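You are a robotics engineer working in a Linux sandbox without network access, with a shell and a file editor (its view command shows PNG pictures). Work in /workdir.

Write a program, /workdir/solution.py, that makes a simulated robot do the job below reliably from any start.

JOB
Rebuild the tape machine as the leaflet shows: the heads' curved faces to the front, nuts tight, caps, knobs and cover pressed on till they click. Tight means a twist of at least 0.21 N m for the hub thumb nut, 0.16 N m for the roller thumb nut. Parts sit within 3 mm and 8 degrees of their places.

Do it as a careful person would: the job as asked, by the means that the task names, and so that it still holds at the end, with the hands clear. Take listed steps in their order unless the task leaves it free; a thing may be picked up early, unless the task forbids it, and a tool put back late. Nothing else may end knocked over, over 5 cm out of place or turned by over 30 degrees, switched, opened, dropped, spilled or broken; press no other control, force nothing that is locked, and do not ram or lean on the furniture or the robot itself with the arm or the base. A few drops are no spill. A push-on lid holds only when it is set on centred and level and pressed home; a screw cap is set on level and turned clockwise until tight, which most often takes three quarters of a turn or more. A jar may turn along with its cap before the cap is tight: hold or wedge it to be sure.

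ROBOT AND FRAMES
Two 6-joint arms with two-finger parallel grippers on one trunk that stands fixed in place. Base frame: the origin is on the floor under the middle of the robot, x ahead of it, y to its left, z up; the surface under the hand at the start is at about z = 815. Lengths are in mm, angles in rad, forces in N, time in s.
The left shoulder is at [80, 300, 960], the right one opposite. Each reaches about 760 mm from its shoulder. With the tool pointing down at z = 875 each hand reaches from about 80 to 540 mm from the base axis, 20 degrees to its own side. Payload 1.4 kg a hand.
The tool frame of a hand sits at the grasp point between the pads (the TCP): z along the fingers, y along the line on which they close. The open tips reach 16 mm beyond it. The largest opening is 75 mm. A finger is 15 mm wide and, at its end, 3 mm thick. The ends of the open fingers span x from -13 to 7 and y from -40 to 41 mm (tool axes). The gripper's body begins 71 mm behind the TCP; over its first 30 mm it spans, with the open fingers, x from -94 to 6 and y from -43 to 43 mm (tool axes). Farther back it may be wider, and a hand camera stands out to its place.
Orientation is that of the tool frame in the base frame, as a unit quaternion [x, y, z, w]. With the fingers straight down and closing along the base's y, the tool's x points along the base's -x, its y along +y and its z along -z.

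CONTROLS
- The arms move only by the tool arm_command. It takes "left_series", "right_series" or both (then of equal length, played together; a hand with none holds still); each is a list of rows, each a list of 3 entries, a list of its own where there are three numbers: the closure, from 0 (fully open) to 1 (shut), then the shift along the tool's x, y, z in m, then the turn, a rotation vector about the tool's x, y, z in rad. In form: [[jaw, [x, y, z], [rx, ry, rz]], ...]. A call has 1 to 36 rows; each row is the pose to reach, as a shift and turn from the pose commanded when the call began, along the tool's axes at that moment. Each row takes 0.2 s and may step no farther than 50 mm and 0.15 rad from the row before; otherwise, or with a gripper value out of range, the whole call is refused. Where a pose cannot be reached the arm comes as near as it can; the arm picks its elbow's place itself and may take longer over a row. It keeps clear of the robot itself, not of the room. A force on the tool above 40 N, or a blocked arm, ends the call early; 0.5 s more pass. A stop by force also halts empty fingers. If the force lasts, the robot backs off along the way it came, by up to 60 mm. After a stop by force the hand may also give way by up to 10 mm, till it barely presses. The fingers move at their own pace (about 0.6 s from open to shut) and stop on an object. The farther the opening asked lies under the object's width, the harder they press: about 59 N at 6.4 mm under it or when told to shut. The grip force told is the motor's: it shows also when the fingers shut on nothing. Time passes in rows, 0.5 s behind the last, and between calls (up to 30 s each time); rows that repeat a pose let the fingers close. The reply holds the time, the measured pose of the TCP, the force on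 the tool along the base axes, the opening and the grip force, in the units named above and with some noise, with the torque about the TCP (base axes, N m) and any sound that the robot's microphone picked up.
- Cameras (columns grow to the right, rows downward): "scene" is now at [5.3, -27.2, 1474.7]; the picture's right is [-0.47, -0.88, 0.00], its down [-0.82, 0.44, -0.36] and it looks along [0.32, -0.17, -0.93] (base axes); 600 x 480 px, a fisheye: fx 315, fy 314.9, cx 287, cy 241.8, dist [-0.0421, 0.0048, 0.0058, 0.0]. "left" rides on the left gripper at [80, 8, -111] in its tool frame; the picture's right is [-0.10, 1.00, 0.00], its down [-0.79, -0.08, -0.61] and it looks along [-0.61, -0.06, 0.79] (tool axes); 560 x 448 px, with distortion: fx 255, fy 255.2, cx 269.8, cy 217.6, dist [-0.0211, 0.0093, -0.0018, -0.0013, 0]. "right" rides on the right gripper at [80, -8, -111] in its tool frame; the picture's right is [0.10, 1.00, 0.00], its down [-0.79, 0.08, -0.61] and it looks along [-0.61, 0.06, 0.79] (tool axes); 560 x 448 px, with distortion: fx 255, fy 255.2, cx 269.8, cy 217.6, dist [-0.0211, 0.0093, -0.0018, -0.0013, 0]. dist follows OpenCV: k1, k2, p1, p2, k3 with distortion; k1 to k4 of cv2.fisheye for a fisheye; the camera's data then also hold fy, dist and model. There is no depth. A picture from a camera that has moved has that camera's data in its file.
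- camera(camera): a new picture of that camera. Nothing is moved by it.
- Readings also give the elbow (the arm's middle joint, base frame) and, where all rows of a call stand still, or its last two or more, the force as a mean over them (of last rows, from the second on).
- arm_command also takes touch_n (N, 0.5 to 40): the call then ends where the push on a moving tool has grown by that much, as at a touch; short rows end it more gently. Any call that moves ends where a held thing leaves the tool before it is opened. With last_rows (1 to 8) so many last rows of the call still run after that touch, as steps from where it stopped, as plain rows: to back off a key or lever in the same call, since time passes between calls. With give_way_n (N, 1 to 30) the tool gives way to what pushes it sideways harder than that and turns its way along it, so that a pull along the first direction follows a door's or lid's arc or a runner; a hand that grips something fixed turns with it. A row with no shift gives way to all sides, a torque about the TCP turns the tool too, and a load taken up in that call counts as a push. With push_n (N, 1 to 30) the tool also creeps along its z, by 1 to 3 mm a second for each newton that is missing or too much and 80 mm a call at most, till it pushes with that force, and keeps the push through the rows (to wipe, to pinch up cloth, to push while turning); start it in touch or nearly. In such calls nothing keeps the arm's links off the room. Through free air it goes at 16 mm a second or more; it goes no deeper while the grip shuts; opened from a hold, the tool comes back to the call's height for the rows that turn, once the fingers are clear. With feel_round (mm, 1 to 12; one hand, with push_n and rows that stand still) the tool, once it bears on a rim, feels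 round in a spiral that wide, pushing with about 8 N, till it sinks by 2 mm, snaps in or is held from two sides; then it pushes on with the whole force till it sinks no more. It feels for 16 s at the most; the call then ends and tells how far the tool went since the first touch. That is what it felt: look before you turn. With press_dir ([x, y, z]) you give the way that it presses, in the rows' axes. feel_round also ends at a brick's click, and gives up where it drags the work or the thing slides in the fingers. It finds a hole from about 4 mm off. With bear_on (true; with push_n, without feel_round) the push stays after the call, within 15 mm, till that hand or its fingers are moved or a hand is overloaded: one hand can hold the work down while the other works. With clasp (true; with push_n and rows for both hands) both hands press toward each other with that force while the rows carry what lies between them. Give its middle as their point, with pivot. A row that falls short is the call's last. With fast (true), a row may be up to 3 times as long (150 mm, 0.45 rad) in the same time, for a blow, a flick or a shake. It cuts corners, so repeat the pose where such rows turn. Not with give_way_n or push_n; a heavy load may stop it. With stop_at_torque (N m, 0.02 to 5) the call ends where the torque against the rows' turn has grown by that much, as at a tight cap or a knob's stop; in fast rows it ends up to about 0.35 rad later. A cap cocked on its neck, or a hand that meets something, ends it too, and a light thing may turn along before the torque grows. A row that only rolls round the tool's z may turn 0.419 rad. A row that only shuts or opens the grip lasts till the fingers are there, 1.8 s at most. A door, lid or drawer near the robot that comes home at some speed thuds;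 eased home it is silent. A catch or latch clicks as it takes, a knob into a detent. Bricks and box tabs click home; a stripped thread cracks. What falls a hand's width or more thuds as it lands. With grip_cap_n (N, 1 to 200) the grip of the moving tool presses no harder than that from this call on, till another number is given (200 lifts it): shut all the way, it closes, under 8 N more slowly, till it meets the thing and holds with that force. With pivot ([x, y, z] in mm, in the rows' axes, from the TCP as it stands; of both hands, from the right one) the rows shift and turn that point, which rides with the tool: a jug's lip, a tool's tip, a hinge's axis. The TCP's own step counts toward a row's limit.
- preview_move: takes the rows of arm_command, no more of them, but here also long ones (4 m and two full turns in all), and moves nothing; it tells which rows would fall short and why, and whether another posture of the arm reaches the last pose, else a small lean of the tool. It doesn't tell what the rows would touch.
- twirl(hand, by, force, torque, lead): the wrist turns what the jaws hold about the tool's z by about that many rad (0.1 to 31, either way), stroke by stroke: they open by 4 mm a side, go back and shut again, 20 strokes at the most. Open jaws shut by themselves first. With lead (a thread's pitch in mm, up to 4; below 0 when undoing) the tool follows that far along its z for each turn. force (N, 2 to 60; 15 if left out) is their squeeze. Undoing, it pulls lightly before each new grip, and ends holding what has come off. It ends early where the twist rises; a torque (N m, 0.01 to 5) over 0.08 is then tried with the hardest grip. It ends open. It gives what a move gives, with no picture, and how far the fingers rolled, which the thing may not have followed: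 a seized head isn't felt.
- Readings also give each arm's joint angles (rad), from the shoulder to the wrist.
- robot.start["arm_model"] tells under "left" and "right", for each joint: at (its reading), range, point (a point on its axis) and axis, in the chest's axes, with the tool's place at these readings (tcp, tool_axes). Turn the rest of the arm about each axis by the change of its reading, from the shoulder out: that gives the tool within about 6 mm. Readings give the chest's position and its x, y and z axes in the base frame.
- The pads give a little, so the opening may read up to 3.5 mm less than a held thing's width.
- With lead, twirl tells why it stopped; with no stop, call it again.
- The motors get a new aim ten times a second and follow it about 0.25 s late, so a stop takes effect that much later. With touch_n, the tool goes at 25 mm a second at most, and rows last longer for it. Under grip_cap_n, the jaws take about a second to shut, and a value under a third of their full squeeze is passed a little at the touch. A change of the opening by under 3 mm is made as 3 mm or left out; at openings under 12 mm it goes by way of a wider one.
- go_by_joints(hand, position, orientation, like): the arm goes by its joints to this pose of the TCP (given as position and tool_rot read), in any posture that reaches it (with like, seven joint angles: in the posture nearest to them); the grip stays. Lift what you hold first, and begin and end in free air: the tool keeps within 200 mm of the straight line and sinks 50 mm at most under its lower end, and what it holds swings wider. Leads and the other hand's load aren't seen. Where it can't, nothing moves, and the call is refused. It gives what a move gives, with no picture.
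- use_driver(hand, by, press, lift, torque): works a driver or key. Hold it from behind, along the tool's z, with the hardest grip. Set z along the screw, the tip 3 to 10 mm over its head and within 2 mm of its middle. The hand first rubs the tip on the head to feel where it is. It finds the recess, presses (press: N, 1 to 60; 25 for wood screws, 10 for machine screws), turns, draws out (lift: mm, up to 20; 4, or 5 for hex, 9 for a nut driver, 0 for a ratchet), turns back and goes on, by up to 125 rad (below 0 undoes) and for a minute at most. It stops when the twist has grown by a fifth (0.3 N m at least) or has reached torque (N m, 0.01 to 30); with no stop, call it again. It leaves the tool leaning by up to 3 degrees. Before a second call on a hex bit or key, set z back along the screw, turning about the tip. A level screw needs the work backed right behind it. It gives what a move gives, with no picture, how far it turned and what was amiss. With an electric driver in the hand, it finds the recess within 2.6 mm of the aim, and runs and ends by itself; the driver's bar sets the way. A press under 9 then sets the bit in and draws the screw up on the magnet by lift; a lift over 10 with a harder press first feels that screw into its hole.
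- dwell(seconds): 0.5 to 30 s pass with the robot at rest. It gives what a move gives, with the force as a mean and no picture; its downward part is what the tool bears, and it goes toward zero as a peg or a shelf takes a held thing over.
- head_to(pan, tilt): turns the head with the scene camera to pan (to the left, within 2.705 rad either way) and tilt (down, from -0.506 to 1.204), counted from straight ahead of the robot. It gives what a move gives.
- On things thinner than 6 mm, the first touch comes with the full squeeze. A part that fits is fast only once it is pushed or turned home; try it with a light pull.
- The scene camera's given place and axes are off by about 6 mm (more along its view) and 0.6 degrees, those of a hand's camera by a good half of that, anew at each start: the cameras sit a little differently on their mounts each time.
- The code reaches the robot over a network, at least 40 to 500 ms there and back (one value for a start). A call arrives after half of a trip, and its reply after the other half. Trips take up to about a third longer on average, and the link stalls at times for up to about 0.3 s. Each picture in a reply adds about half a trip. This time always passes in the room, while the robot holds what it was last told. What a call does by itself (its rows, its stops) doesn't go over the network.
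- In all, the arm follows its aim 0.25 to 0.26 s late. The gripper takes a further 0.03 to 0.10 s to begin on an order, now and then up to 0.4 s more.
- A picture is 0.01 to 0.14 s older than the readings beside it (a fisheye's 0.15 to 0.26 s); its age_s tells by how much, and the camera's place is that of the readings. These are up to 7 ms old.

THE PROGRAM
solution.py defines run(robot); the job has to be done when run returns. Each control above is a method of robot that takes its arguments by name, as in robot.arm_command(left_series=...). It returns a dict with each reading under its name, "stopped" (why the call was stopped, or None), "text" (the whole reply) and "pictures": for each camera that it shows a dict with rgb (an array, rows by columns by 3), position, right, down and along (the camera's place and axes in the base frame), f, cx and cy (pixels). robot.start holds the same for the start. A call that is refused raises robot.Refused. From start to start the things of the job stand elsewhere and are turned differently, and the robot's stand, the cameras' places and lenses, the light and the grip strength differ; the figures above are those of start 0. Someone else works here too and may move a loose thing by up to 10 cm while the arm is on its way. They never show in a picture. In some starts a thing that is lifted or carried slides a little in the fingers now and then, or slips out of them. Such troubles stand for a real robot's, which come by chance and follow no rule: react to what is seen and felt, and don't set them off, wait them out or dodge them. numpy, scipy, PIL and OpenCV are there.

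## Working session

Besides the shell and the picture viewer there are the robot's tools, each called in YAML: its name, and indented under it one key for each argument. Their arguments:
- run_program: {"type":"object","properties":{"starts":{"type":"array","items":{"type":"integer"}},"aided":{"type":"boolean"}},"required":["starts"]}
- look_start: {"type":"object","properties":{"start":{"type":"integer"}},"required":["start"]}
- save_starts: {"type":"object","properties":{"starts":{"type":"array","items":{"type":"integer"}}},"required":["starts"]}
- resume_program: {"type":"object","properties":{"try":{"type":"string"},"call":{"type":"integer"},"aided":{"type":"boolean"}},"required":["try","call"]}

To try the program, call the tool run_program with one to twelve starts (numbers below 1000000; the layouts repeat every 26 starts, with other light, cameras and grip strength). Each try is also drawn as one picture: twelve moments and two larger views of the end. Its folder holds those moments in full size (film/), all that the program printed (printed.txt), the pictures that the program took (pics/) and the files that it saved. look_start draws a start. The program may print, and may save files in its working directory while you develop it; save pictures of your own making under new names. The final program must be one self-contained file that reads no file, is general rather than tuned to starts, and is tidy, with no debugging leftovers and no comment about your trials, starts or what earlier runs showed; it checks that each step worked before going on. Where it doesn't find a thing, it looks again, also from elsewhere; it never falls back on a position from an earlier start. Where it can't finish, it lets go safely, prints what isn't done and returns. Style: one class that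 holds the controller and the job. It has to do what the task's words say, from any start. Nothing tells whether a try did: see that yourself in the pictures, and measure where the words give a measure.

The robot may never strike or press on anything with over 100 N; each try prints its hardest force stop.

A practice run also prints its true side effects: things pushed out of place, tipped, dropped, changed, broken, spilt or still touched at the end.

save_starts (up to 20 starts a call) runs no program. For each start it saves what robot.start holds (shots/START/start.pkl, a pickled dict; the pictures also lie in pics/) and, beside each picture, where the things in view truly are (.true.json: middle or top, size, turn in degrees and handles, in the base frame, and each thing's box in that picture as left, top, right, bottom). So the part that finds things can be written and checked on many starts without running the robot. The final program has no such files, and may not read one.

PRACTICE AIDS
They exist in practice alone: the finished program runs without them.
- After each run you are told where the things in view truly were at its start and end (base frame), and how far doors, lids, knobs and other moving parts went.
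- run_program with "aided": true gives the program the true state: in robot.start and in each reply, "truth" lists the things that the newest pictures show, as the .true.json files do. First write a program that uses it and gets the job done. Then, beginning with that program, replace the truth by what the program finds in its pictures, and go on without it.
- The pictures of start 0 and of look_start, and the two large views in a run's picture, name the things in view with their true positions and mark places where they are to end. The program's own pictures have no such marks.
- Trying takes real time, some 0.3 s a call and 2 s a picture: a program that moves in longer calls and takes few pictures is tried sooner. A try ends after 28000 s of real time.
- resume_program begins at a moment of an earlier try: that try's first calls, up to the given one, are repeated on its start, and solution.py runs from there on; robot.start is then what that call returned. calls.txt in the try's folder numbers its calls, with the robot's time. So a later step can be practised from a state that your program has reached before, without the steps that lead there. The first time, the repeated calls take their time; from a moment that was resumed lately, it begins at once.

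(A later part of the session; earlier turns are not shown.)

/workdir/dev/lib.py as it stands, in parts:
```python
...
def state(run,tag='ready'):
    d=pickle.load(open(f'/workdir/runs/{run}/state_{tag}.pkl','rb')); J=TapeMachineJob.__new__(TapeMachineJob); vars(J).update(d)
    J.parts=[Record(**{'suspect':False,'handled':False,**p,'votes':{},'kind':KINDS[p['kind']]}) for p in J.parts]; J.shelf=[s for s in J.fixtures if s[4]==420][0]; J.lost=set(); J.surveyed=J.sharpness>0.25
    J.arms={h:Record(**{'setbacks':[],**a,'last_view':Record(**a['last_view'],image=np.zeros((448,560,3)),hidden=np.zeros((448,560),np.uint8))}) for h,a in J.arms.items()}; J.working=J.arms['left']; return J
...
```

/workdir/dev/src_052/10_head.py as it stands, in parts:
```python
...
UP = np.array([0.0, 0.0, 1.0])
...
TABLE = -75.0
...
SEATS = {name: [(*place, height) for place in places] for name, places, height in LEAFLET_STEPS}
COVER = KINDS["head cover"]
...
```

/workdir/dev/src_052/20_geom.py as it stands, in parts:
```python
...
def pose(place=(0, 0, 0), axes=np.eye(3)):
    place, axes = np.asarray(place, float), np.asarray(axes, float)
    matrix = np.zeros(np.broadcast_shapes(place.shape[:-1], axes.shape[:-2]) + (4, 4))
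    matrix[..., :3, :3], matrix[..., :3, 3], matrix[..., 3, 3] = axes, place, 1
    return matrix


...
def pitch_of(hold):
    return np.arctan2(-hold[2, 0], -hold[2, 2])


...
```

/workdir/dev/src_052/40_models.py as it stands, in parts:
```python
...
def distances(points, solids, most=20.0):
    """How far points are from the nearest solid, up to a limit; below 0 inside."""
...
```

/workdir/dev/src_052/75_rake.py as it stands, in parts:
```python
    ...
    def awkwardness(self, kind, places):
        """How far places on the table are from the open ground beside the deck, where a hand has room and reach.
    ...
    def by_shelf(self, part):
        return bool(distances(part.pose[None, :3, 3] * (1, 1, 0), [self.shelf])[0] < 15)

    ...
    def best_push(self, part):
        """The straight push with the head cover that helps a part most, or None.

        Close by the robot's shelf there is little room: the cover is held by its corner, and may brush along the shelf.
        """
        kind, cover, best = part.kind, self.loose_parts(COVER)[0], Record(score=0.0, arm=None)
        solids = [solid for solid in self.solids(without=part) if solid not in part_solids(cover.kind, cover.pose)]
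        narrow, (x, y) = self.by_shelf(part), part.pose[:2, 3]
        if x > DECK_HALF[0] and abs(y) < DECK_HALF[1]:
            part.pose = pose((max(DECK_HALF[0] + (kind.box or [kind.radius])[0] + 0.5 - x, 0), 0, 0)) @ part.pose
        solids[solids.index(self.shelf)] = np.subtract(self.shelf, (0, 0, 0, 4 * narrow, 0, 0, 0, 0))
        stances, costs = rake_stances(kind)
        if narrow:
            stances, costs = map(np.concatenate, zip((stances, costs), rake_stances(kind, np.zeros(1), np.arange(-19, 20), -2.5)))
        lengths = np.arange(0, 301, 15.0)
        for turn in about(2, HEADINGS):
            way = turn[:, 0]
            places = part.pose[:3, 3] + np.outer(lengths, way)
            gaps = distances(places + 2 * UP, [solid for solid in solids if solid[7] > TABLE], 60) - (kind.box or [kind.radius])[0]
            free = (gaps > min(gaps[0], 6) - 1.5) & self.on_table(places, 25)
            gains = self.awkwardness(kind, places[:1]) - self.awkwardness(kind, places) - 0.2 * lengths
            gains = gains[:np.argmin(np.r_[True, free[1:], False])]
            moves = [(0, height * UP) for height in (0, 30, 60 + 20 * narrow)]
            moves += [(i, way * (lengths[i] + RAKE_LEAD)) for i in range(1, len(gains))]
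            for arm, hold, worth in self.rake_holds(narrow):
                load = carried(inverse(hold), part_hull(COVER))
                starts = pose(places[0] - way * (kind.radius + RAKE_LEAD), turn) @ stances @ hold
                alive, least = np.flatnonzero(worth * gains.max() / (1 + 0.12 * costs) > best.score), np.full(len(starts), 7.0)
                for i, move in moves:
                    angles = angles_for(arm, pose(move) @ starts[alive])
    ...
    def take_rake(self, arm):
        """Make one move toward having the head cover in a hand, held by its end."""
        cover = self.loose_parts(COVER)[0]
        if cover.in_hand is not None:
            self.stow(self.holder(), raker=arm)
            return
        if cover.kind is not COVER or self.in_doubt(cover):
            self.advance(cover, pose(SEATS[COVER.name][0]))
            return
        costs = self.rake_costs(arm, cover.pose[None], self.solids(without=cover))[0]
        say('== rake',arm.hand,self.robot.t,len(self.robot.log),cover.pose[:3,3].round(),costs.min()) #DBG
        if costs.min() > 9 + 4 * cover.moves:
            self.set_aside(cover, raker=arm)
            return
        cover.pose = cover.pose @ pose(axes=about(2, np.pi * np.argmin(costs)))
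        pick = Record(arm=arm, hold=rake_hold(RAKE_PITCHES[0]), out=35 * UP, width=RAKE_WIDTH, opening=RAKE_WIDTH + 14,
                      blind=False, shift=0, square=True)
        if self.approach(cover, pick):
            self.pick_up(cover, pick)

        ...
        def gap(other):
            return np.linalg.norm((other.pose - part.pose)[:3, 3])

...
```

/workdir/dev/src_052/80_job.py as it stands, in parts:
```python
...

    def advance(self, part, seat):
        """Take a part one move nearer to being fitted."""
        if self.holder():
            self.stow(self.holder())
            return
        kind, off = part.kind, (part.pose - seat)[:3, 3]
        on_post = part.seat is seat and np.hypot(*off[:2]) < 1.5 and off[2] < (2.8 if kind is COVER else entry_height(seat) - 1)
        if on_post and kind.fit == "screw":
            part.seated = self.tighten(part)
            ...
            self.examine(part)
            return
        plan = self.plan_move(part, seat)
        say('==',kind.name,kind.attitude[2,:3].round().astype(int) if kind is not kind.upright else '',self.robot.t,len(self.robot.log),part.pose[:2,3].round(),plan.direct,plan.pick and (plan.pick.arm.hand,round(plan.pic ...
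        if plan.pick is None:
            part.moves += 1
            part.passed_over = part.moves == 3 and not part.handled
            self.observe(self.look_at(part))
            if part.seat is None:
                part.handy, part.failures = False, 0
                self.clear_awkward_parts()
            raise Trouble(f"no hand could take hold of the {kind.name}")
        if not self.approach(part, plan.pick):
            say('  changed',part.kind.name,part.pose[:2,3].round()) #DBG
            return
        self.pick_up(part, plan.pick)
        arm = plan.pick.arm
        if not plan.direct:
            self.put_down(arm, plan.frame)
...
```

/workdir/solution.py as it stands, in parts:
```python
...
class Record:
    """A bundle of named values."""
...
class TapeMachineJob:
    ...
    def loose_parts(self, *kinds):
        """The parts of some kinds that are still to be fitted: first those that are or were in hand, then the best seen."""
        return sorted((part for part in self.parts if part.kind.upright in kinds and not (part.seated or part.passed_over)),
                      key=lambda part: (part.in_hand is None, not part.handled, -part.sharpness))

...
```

View /workdir/dev/m.png

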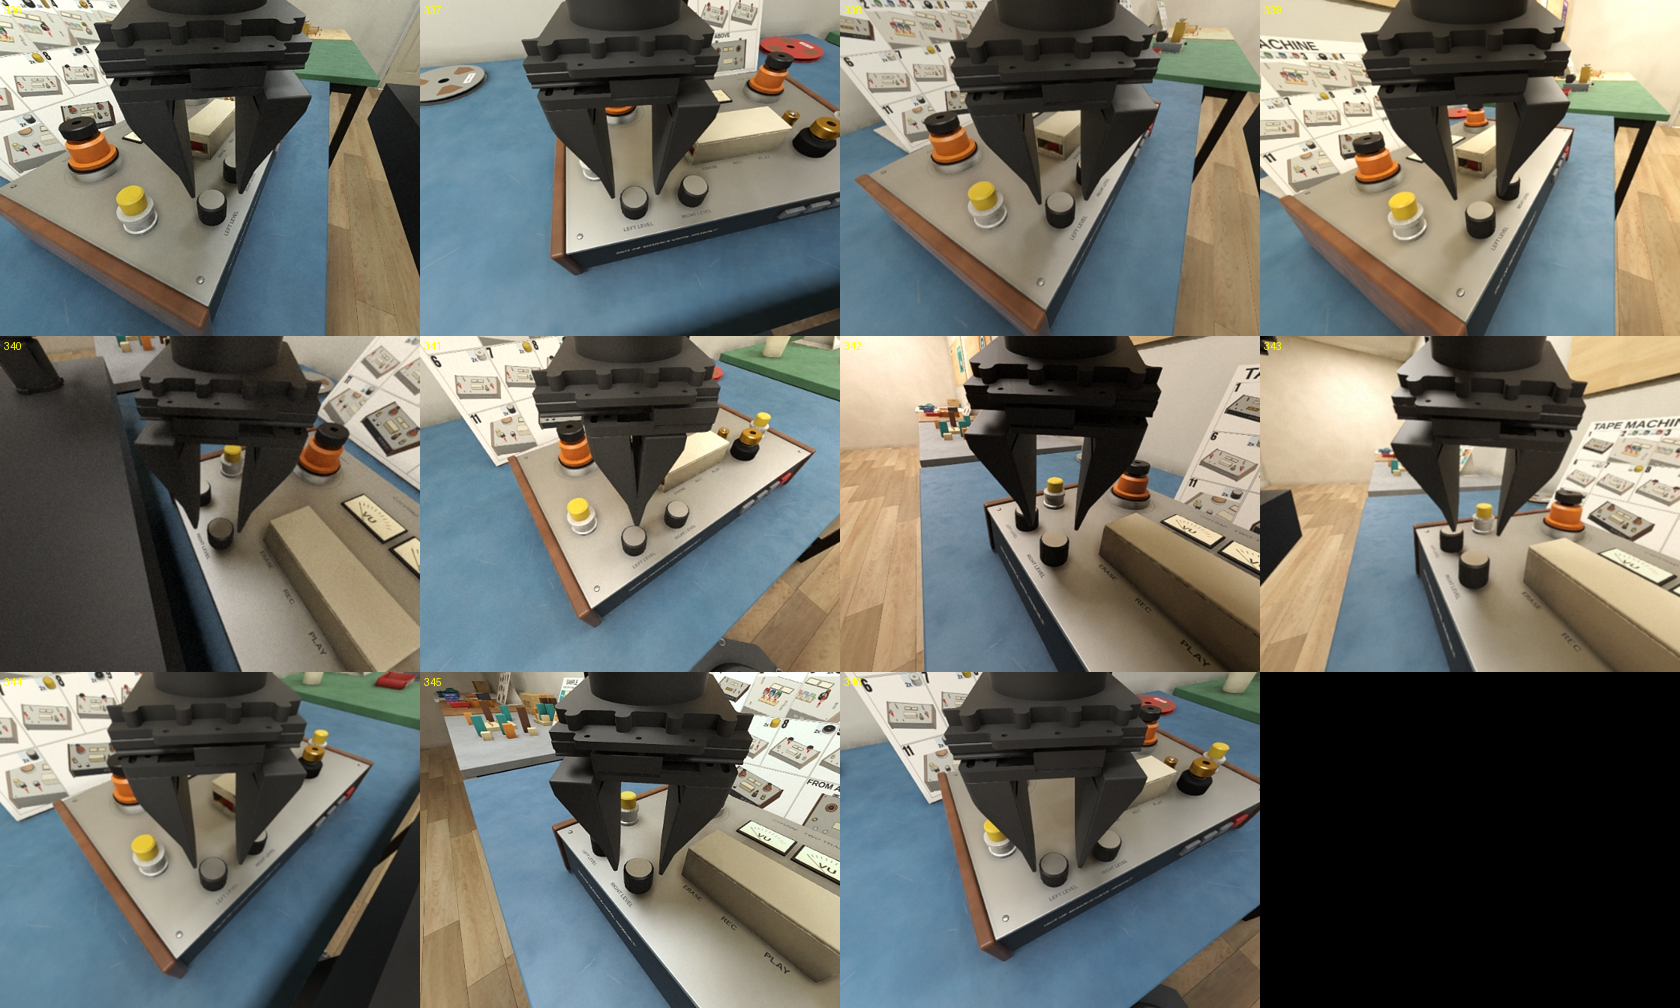

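```bash
cd /workdir/dev; export OMP_NUM_THREADS=1; python3 - <<'EOF'
p='src/80_job.py'; s=open(p).read()
s=s.replace('def advance(self, part, seat):','def advance(self, part, seat, may_rake=True):')
old='''            if part.seat is None:
                part.handy, part.failures = False, 0
'''
assert old in s
s=s.replace(old,'''            if part.seat is None and may_rake:
                part.handy, part.failures = False, 0
''')
open(p,'w').write(s)
p='src/75_rake.py'; s=open(p).read()
s=s.replace('self.advance(cover, pose(SEATS[COVER.name][0]))','self.advance(cover, pose(SEATS[COVER.name][0]), may_rake=False)')
open(p,'w').write(s)
EOF
ls ../runs/050_start1023 | tr '\n' ' '; cat e8.py | head -40; grep -n "def solids\b" -A14 src/*.py | cut -d- -f3-; grep -n "^def distances" -A16 src/*.py | cut -d- -f3-; grep -n "def reaches" -A6 src/*.py | cut -d- -f3-; sed -n 95,150p src/10_head.py
```

```text
calls.txt film film.png log.pkl out.txt pics printed.txt solution.py state_ready.pkl views.pkl def experiment(robot):
    global print,LIMIT
    real=print; print=lambda *a:None; LIMIT=2600
    J=TapeMachineJob(robot); set_layout(J,robot); J.get_ready(); J.clear_awkward_parts(); dump(J,'ready'); say('READY',robot.t,J.layout[0],report(J)); bad=[]
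    for name,places,height in LEAFLET_STEPS:
        if any(places==b or name=='head cover' and abs(b[0][0]+43)<1 for b in bad): continue
        try: J.do_step(name,places,height)
        except Exception as e:
            say('FAILED',name,e if isinstance(e,Trouble) else traceback.format_exc()); real('FAILED',name,str(e)[:60]); bad.append(places)
            with suppress(Exception): J.recover(None)
    for a in J.arms.values(): J.park(a)
    J.look_with_head(np.arctan2(*J.deck[1::-1,3]),1.0); say('END',robot.t)
src/60_plan.py:3:    def solids(self, without=None, fixed=True):
        return self.fixtures * fixed + [solid for part in self.parts if part is not without and part.in_hand is None
                                        for solid in part_solids(part.kind, part.pose)]

    def solids_at_turn(self, part):
        """The solids as they will stand when the leaflet comes to a part."""
        names = list(SEATS)
        turn = names.index(part.kind.name)
        return (self.fixtures + [solid for name in names[:turn] for seat in SEATS[name] for solid in part_solids(KINDS[name], pose(seat))]
                + [solid for other in self.parts if other is not part and other.in_hand is None and names.index(other.kind.name) >= turn
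                   for solid in part_solids(other.kind, other.pose)])

    def reaches(self, places):
        """How far places are from each arm's foot, on the level."""
        return np.array([np.linalg.norm((places - carried(arm.base, arm.foot[None]))[:, :2], axis=1) for arm in self.arms.values()])
src/40_models.py:13:def distances(points, solids, most=20.0):
    """How far points are from the nearest solid, up to a limit; below 0 inside."""
    x, y, z = points.reshape(-1, 3).T.copy()
    nearest = np.full(len(x), float(most))
    for cx, cy, yaw, deep, wide, radius, foot, top in solids:
        reach = np.hypot(deep, wide) + radius + most
        near = np.flatnonzero((z < top + most) & (np.abs(x - cx) < reach) & (np.abs(y - cy) < reach))
        if len(near):
            dx, dy = x[near] - cx, y[near] - cy
            along = np.abs(dx * np.cos(yaw) + dy * np.sin(yaw)) - deep
            across = np.abs(dy * np.cos(yaw) - dx * np.sin(yaw)) - wide
            gap = corner_distance(corner_distance(along, across) - radius, np.maximum(foot - z[near], z[near] - top))
            nearest[near] = np.minimum(nearest[near], gap)
    return nearest.reshape(points.shape[:-1])


def corner_distance(first, second):
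src/60_plan.py:15:    def reaches(self, places):
        """How far places are from each arm's foot, on the level."""
        return np.array([np.linalg.norm((places - carried(arm.base, arm.foot[None]))[:, :2], axis=1) for arm in self.arms.values()])

    def walls(self):
        return [solid for solid in self.fixtures if solid[7] > TABLE + 30 and solid[4] > 100]

SHADOWS = [(-0.5, 0.03, 0, 0.25, 0.06, 0.02), (-1.2, 0.23, 0, 0.25, 0.06, 0.03)]
CASE_PAINTS = [(-0.5, 0.7, -0.1, 0.45, 0.28, 0.03), (-0.8, 0.42, -0.03, 0.35, 0.14, 0.03), (0.3, 0.6, -0.03, 0.13, 0.07, 0.02)]
LEAFLET_STEPS = [  # what goes where, and at which height its foot comes to rest
    ("erase head", [(-43, 34)], 4), ("record head", [(-43, 0)], 4), ("playback head", [(-43, -34)], 4),
    ("pinch roller", [PINCH_POST], 0), ("capstan sleeve", [CAPSTAN], 0), ("roller thumb nut", [PINCH_POST], 20),
    ("head cover", [(-40, 0)], 0), ("guide roller", GUIDES, 0), ("roller cap", GUIDES, 21), ("reel table", SPINDLES, 0),
    ("hub adaptor", SPINDLES, 14), ("hub thumb nut", SPINDLES, 40), ("level knob", SHAFTS, 2)]
COUNTS = {name: len(places) for name, places, _ in LEAFLET_STEPS}
SEATS = {name: [(*place, height) for place in places] for name, places, height in LEAFLET_STEPS}
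COVER = KINDS["head cover"]

# The arms.
FULL_OPENING = 75.0
SHELF = (163, 420, 778, 855)   # under the shoulders: its front, half width, foot and top in the base frame
BODY = [[0, 0, 0, 155, 426, 0, 800, 855], [66, 300, 0, 0, 0, 49, 855, 1010], [66, -300, 0, 0, 0, 49, 855, 1010]]
BODY_GUARDS = np.array([(81, 0, -123, 24), (-50, 0, -140, 39)] + [   # balls on the hand that the robot keeps off its body
    (x, side * y, z, radius) for side in (1, -1)
    for x, y, z, radius in ((-3, 37, 0, 23), (-10, 25, -20, 31), (-5, 49, -54, 26), (-83, 49, -61, 25), (99, 19, -124, 8))])
CAMERA_MOUNTS = {"left": (80.2, 8.2, -110.2, -0.4958, -0.5474, 1.6025),
                 "right": (80.2, -8.2, -110.2, -0.5332, -0.4838, 1.4165)}
ARM_ERRORS = np.r_[[12.0] * 3, [0.03] * 3,               # shoulder's place and turn
                   [0.03] * 6,                           # joint zeros
                   [0.006] * 4,                          # sag under the arm's weight
                   [2.5] * 3, [0.005] * 3,               # camera on its mount
                   [0.7] * 3]                            # link lengths
HEADINGS = np.arange(-24, 24) * np.pi / 24
PITCHES = np.arange(-6, 11) / 10
STYLES = sorted((  # ways to grip: leaning sideways, off the middle, high up, with little room round the part, coming in aslant
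    Record(lean=lean, shift=shift, shallow=shallow, spare=spare, slant=slant,
           cost=12 * abs(lean) + 3.5 * abs(shift) ** 1.5 + 3 * shallow + (spare < 10) + 0.5 * slant)
    for lean in (0, 0.1, -0.1, 0.2, -0.2, 0.3, -0.3, 0.42, -0.42) for shift in (0, 0.5, -0.5, 1, -1) for shallow in (False, True)
    for spare, slant in ((14, 0), (7, 0), (7, 0.8))), key=lambda style: style.cost)
STRAIGHTEST_ELBOW = 0.25
JOINT_STIFFNESS = np.array([80.0, 80.0, 80.0, 10.0, 10.0, 10.0])   # N m per rad
DITHER = np.array([0.005, 0.009, -0.011, 0.008, 0.006, 0.006])
CLIMB_STEPS = np.array([(7 * np.cos(slope) * np.cos(way), 7 * np.cos(slope) * np.sin(way), 7 * np.sin(slope), *turn)
                        for turn in [(0, 0, 0), *np.eye(3) * 0.04, *np.eye(3) * -0.04]
                        for slope, count in ((np.pi / 2, 1), (0.9, 8), (0.05, 8)) for way in np.arange(count) * np.pi / 4])
SEARCH_SPOTS = np.stack(np.meshgrid(*[np.linspace(-8, 8, 65)] * 2, indexing="ij"), -1)
NEIGHBOURS = np.array([(x, y, 0.0) for x in (0, -1, 1) for y in (0, -1, 1)])
SIZE_DOUBT = 0.008
LEAST_GAP = 1.5
SPOOL_RADIUS = 89.0
SUNK_IN = 2.4
PECK_DEPTH = 14.0
ARC_STEP = 0.05
RELAY_COST = 6.0
HANDY_COST = 8.0
RAKE_PITCHES = (-0.62, -1.05, -1.45)   # of the fingers against the lying cover; it is picked up with the first
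RAKE_WIDTH = 2 * COVER.box[0]
RAKE_GAP, RAKE_LEAD = 4.0, 5.0         # under the rake, and between it and the part as it is let down
PAD = np.array([-2.0, 0.0, 7.0])       # the point of the tool that a held part turns about
LEAST_PITCH, MOST_PITCH = -0.65, 0.88  # of a hand that grips something on the ground
QUARTER = np.pi / 2
JOINT_PLAY = np.array([0.0012, 0.0008, 0.0008, 0.0015, 0.0015, 0.002])
```

```bash
cd /workdir/dev; export OMP_NUM_THREADS=1; python3 - <<'EOF'
p='src/75_rake.py'; s=open(p).read()
old='''            gains = self.awkwardness(kind, places[:1]) - self.awkwardness(kind, places) - 0.2 * lengths
'''
new='''            crowding = np.maximum(35 + kind.radius - distances(places + 2 * UP, others, 70), 0)
            drawbacks = self.awkwardness(kind, places) + crowding
            gains = drawbacks[0] - drawbacks - 0.2 * lengths
'''
assert old in s
s=s.replace(old,new)
old='''        narrow, (x, y) = self.by_shelf(part), part.pose[:2, 3]
'''
s=s.replace(old,'''        others = [solid for solid in solids if solid not in self.fixtures]
'''+old)
open(p,'w').write(s)
EOF
cat > t145.py <<'EOF'
from lib import *
import time
J=state('050_start1023')
for p in J.parts:
    if p.pose[0,3]>100 or p.kind is COVER: print(p.kind.name,p.pose[:3,3].round(),p.kind.radius)
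print([np.round(s,1) for s in J.fixtures if s[0]>100])
G=[p for p in J.parts if p.kind.name=='guide roller']; R=[p for p in J.parts if p.kind.name=='reel table']
g=max(G,key=lambda p:p.pose[1,3]); r=min(R,key=lambda p:p.pose[1,3])
def show(tag):
    for p in (g,r):
        t=time.time(); b=J.best_push(p); print(tag,p.kind.name,p.pose[:2,3].round(),b and (b.arm.hand,pitch_of(b.hold).round(2),b.way[:2],b.length,round(b.score),b.gap.round(1)),round(time.time()-t,1))
g.pose=pose((147,33,TABLE)); r.pose=pose((165,-42,TABLE)); show('start')
r.pose=pose((190,-200,TABLE)); 
b=J.best_push(g); print('alone',b and (b.arm.hand,pitch_of(b.hold).round(2),b.way[:2],b.length,round(b.score),b.gap.round(1)))
EOF
python3 t145.py
```

```text
hub adaptor [105. 271. -75.] 24.0
head cover [-118. -356.  -75.] 57.29310604252487
roller cap [108. 402. -75.] 10.0
reel table [ 173. -283.  -75.] 28.0
guide roller [173. 278. -75.] 14.0
[array([130., 120.,   0.,  11.,  16.,   0., -75., -71.]), array([ 130., -120.,    0.,   11.,   16.,    0.,  -75.,  -71.]), array([370.6,  -0.8,   0.1,  96. , 210. ,   0. , -75. , -22. ]), array([382.5,   0.1,   0.1,  84. , 210. ,   0. , -75. ,  31. ]), array([394.5,   1.1,   0.1,  72. , 210. ,   0. , -75. ,  84. ]), array([406.5,   2. ,   0.1,  60. , 210. ,   0. , -75. , 137. ]), array([418.4,   3. ,   0.1,  48. , 210. ,   0. , -75. , 190. ]), array([ 353. , -469. ,    0. ,    0. ,    0. ,  102.9,  -75. ,  -57. ]), array([367. , 493. ,   0. ,   0. ,   0. ,  98.9, -75. , -57. ])]
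start guide roller [147.  33.] ('left', np.float64(-0.62), array([0., 1.]), np.float64(45.0), 6, np.float64(1.7)) 0.9
start reel table [165. -42.] ('right', np.float64(-0.62), array([ 0.13, -0.99]), np.float64(45.0), 47, np.float64(4.1)) 0.3
alone ('right', np.float64(-0.62), array([ 0.13, -0.99]), np.float64(120.0), 63, np.float64(2.9))
```

```bash
cd /workdir/dev; python3 - <<'EOF'
import glob,re,collections
by=collections.defaultdict(list)
for f in sorted(glob.glob('../runs/0[45]*/out.txt')+glob.glob('../runs/03[6-9]*/out.txt')):
    run=f.split('/')[2]; lay=int(run.split('start')[1])%26; o=[]
    for l in open(f):
        l=re.sub(r'np.float64|array|[()]','',l)
        if l.startswith('== push'):
            m=re.search(r'(True|False), \[[^\]]*\], ([\d.]+), (\d+)',l)
            name=''.join(w[0] for w in l.split()[2:4])
            o.append(f"{name}{'*' if m[1]=='True' else ''}{m[3]}" if m else name+'-')
        elif 'did not come down behind' in l: o.append('X')
    if o: by[lay].append(run+': '+' '.join(o))
for k in sorted(by):
    for s in by[k][-3:]: print(k,s[:190])
EOF
grep -n "def mistrust" -A8 src/*.py | cut -d- -f3-; grep -n "def in_doubt" -A6 src/*.py | cut -d- -f3-
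```

```text
0 039_start182: lk- lk- lk- lk- lk- lk- lk- lk- lk- lk- lk- lk- lk- lk- lk- lk- lk- lk- lk- lk- lk- lk- lk- lk- lk- lk- lk- lk- lk- lk- lk- lk- lk- lk- lk- lk- lk- lk- lk- lk- lk- lk- lk- lk- 
1 043_start313: rt52 rt52 rt58 rt58 rt91 rt*130
1 044_start313: rt51 rt50 rt*83
1 050_start1015: rt50 rt50 rt*83
2 036_start288: cs18 cs27 cs*48
2 037_start158: cs19 cs30 cs*45
2 050_start1016: cs20 cs31 cs*45 cs*23
5 043_start317: gr13 gr13 gr*21 gr*143 ha- hc- hc- hc- hc- hc- hc- hc-
5 044_start317: gr85 gr85 gr*141 gr*127 gr*112 X gr*109 gr*120
5 050_start1019: gr85 gr85 gr*142 gr*117
6 037_start240: rh24 rh24 rh24 rh38 rh*54
6 042_start318: rh24 rh24 rh24 rh24 rh38 rh*54
6 050_start1020: rh28 rh28 rh28 rh43 rh*61
9 036_start217: gr18 gr18 gr*30 gr- rt46 rt46 rt*94 rt68 rt*97 rt*71 rt*9 rt*6 rt*50 gr5 gr5 gr5 gr*8 gr21 gr21 gr*36 gr*18 gr*18 gr- gr- gr- gr- gr- gr- gr- gr- gr- gr- gr- gr- gr- gr- gr- gr
9 037_start243: gr10 gr10 gr*16 gr- rt*50 X gr- rt*83 X gr- rt*85 X gr- rt*85 X gr- rt*77 X gr- rt36 rt*56 X gr- rt*75 X gr- rt37 rt57 rt*76 X gr- rt57 rt57 rt*81 rt*41 rt- rt- gr94 gr94 gr*15
9 050_start1023: gr8 gr8 gr*14 gr- rt*56 X gr- rt*90 X gr- rt59 rt*84 X gr2 gr2 gr- rt36 rt36 rt57 rt*81 X gr46 gr46 gr71 gr*101 gr*125 rt61 rt61 rt*121 rt*110 X rt*156 rt*25 rt- rt- rt50 rt*8
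10 037_start244: gr83 gr129 gr*184 gr*66
10 042_start322: gr81 gr126 gr*180 gr*67
10 044_start322: gr81 gr126 gr*180 gr*66
11 036_start219: pr90 pr*150 rt*50 rt21
11 037_start245: pr91 pr*151 rt*66
11 050_start1025: pr89 pr89 pr89 pr*148 rt37 rt37 rt37 rt*62 pr*102
12 051_start1026: rt- rt- rt- rt- rt- rt- rt- rt- rt- rt- rt- rt- rt- rt-
14 049_start1002: rt45 rt45 rt*74
14 051_start1028: rt47 rt*78
17 037_start251: rt56 rt56 rt*93
17 049_start1005: rt56 rt56 rt*94
17 051_start1031: rt57
19 039_start305: rt50 rt50 rt*83 rt42 rt42 rt42 rt*71
19 049_start1007: rt51 rt51 rt51 rt51 rt*85 rt42 rt42 rt42 rt*69
19 051_start1033: rt49 rt49 rt49 rt49 rt*81 rt51 rt51 rt51 rt*87 rt*85 rt*76 X rt*63 X rt*72 X rt*70 rt*75
22 048_start334: lk165 lk165 lk165 lk*274 lk- lk- lk- lk- lk- lk- lk- lk- lk- lk- lk- lk- lk- lk-
23 039_start309: gr87 gr87 gr*144 rt129 rt*192 rt*122
23 049_start1011: gr89 gr89 gr*149 rt128 rt*194 rt*130
23 051_start1037: gr84 gr84 gr*130 rt*161 rt*101 rt*63
25 037_start259: pr62 pr62 pr*102 pr*75 cs42 cs*56
25 039_start311: pr61 pr61 pr*115 pr*101 cs45 cs*65 cs*77
25 050_start1013: pr55 pr64 pr*106 pr78 pr*111 cs*53
src/55_see.py:80:    def mistrust(self, part):
        """Forget a part that is in the way or beyond reach, where more of its kind are known than there can be."""
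        if len(self.loose_parts(part.kind.upright)) > self.wanted(part.kind) and not part.handled:
            self.forget(part, lost=False)

    def survey_with_head(self):
        for arm in self.arms.values():
            self.park(arm)
        views = [self.look_with_head(np.arctan2(*self.deck[1::-1, 3]) / 2 + pan, 0.95) for pan in (-0.45, 0.45, 0)]
src/55_see.py:138:    def in_doubt(self, part):
        return part.suspect and part.kind.upright in self.lost and part.seat is None

    def examine(self, part):
        """Tell from close pictures how a part lies that may have fallen.  Returns the share of its edges that shows."""
        kind, guesses, rounds = part.kind.upright, attitudes(part.kind.upright), []
        for _ in range(3):
```

```bash
cd /workdir/dev; export OMP_NUM_THREADS=1; python3 - <<'EOF'
p='src/75_rake.py'; s=open(p).read()
old='''self.loose_parts(COVER)[0], Record(score=0.0, arm=None)'''
assert old in s
s=s.replace(old,'''self.loose_parts(COVER)[0], Record(score=0.0 if part.failures else 15.0, arm=None)''')
old='''        """The straight push with the head cover that helps a part most, or None.

'''
assert old in s
s=s.replace(old,'''        """The straight push with the head cover that helps a part most, or None.  One that helps little is put off at first.

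''')
open(p,'w').write(s)
EOF
python3 t145.py | tail -3; python3 build.py aid.py ec.py e8.py; python3 -c "import ast;ast.parse(open('/workdir/solution.py').read());print('ok')"
```

```text
start guide roller [147.  33.] None 0.7
start reel table [165. -42.] ('right', np.float64(-0.62), array([ 0.13, -0.99]), np.float64(45.0), 47, np.float64(4.1)) 0.3
alone ('right', np.float64(-0.62), array([ 0.13, -0.99]), np.float64(120.0), 63, np.float64(2.9))
ok
```

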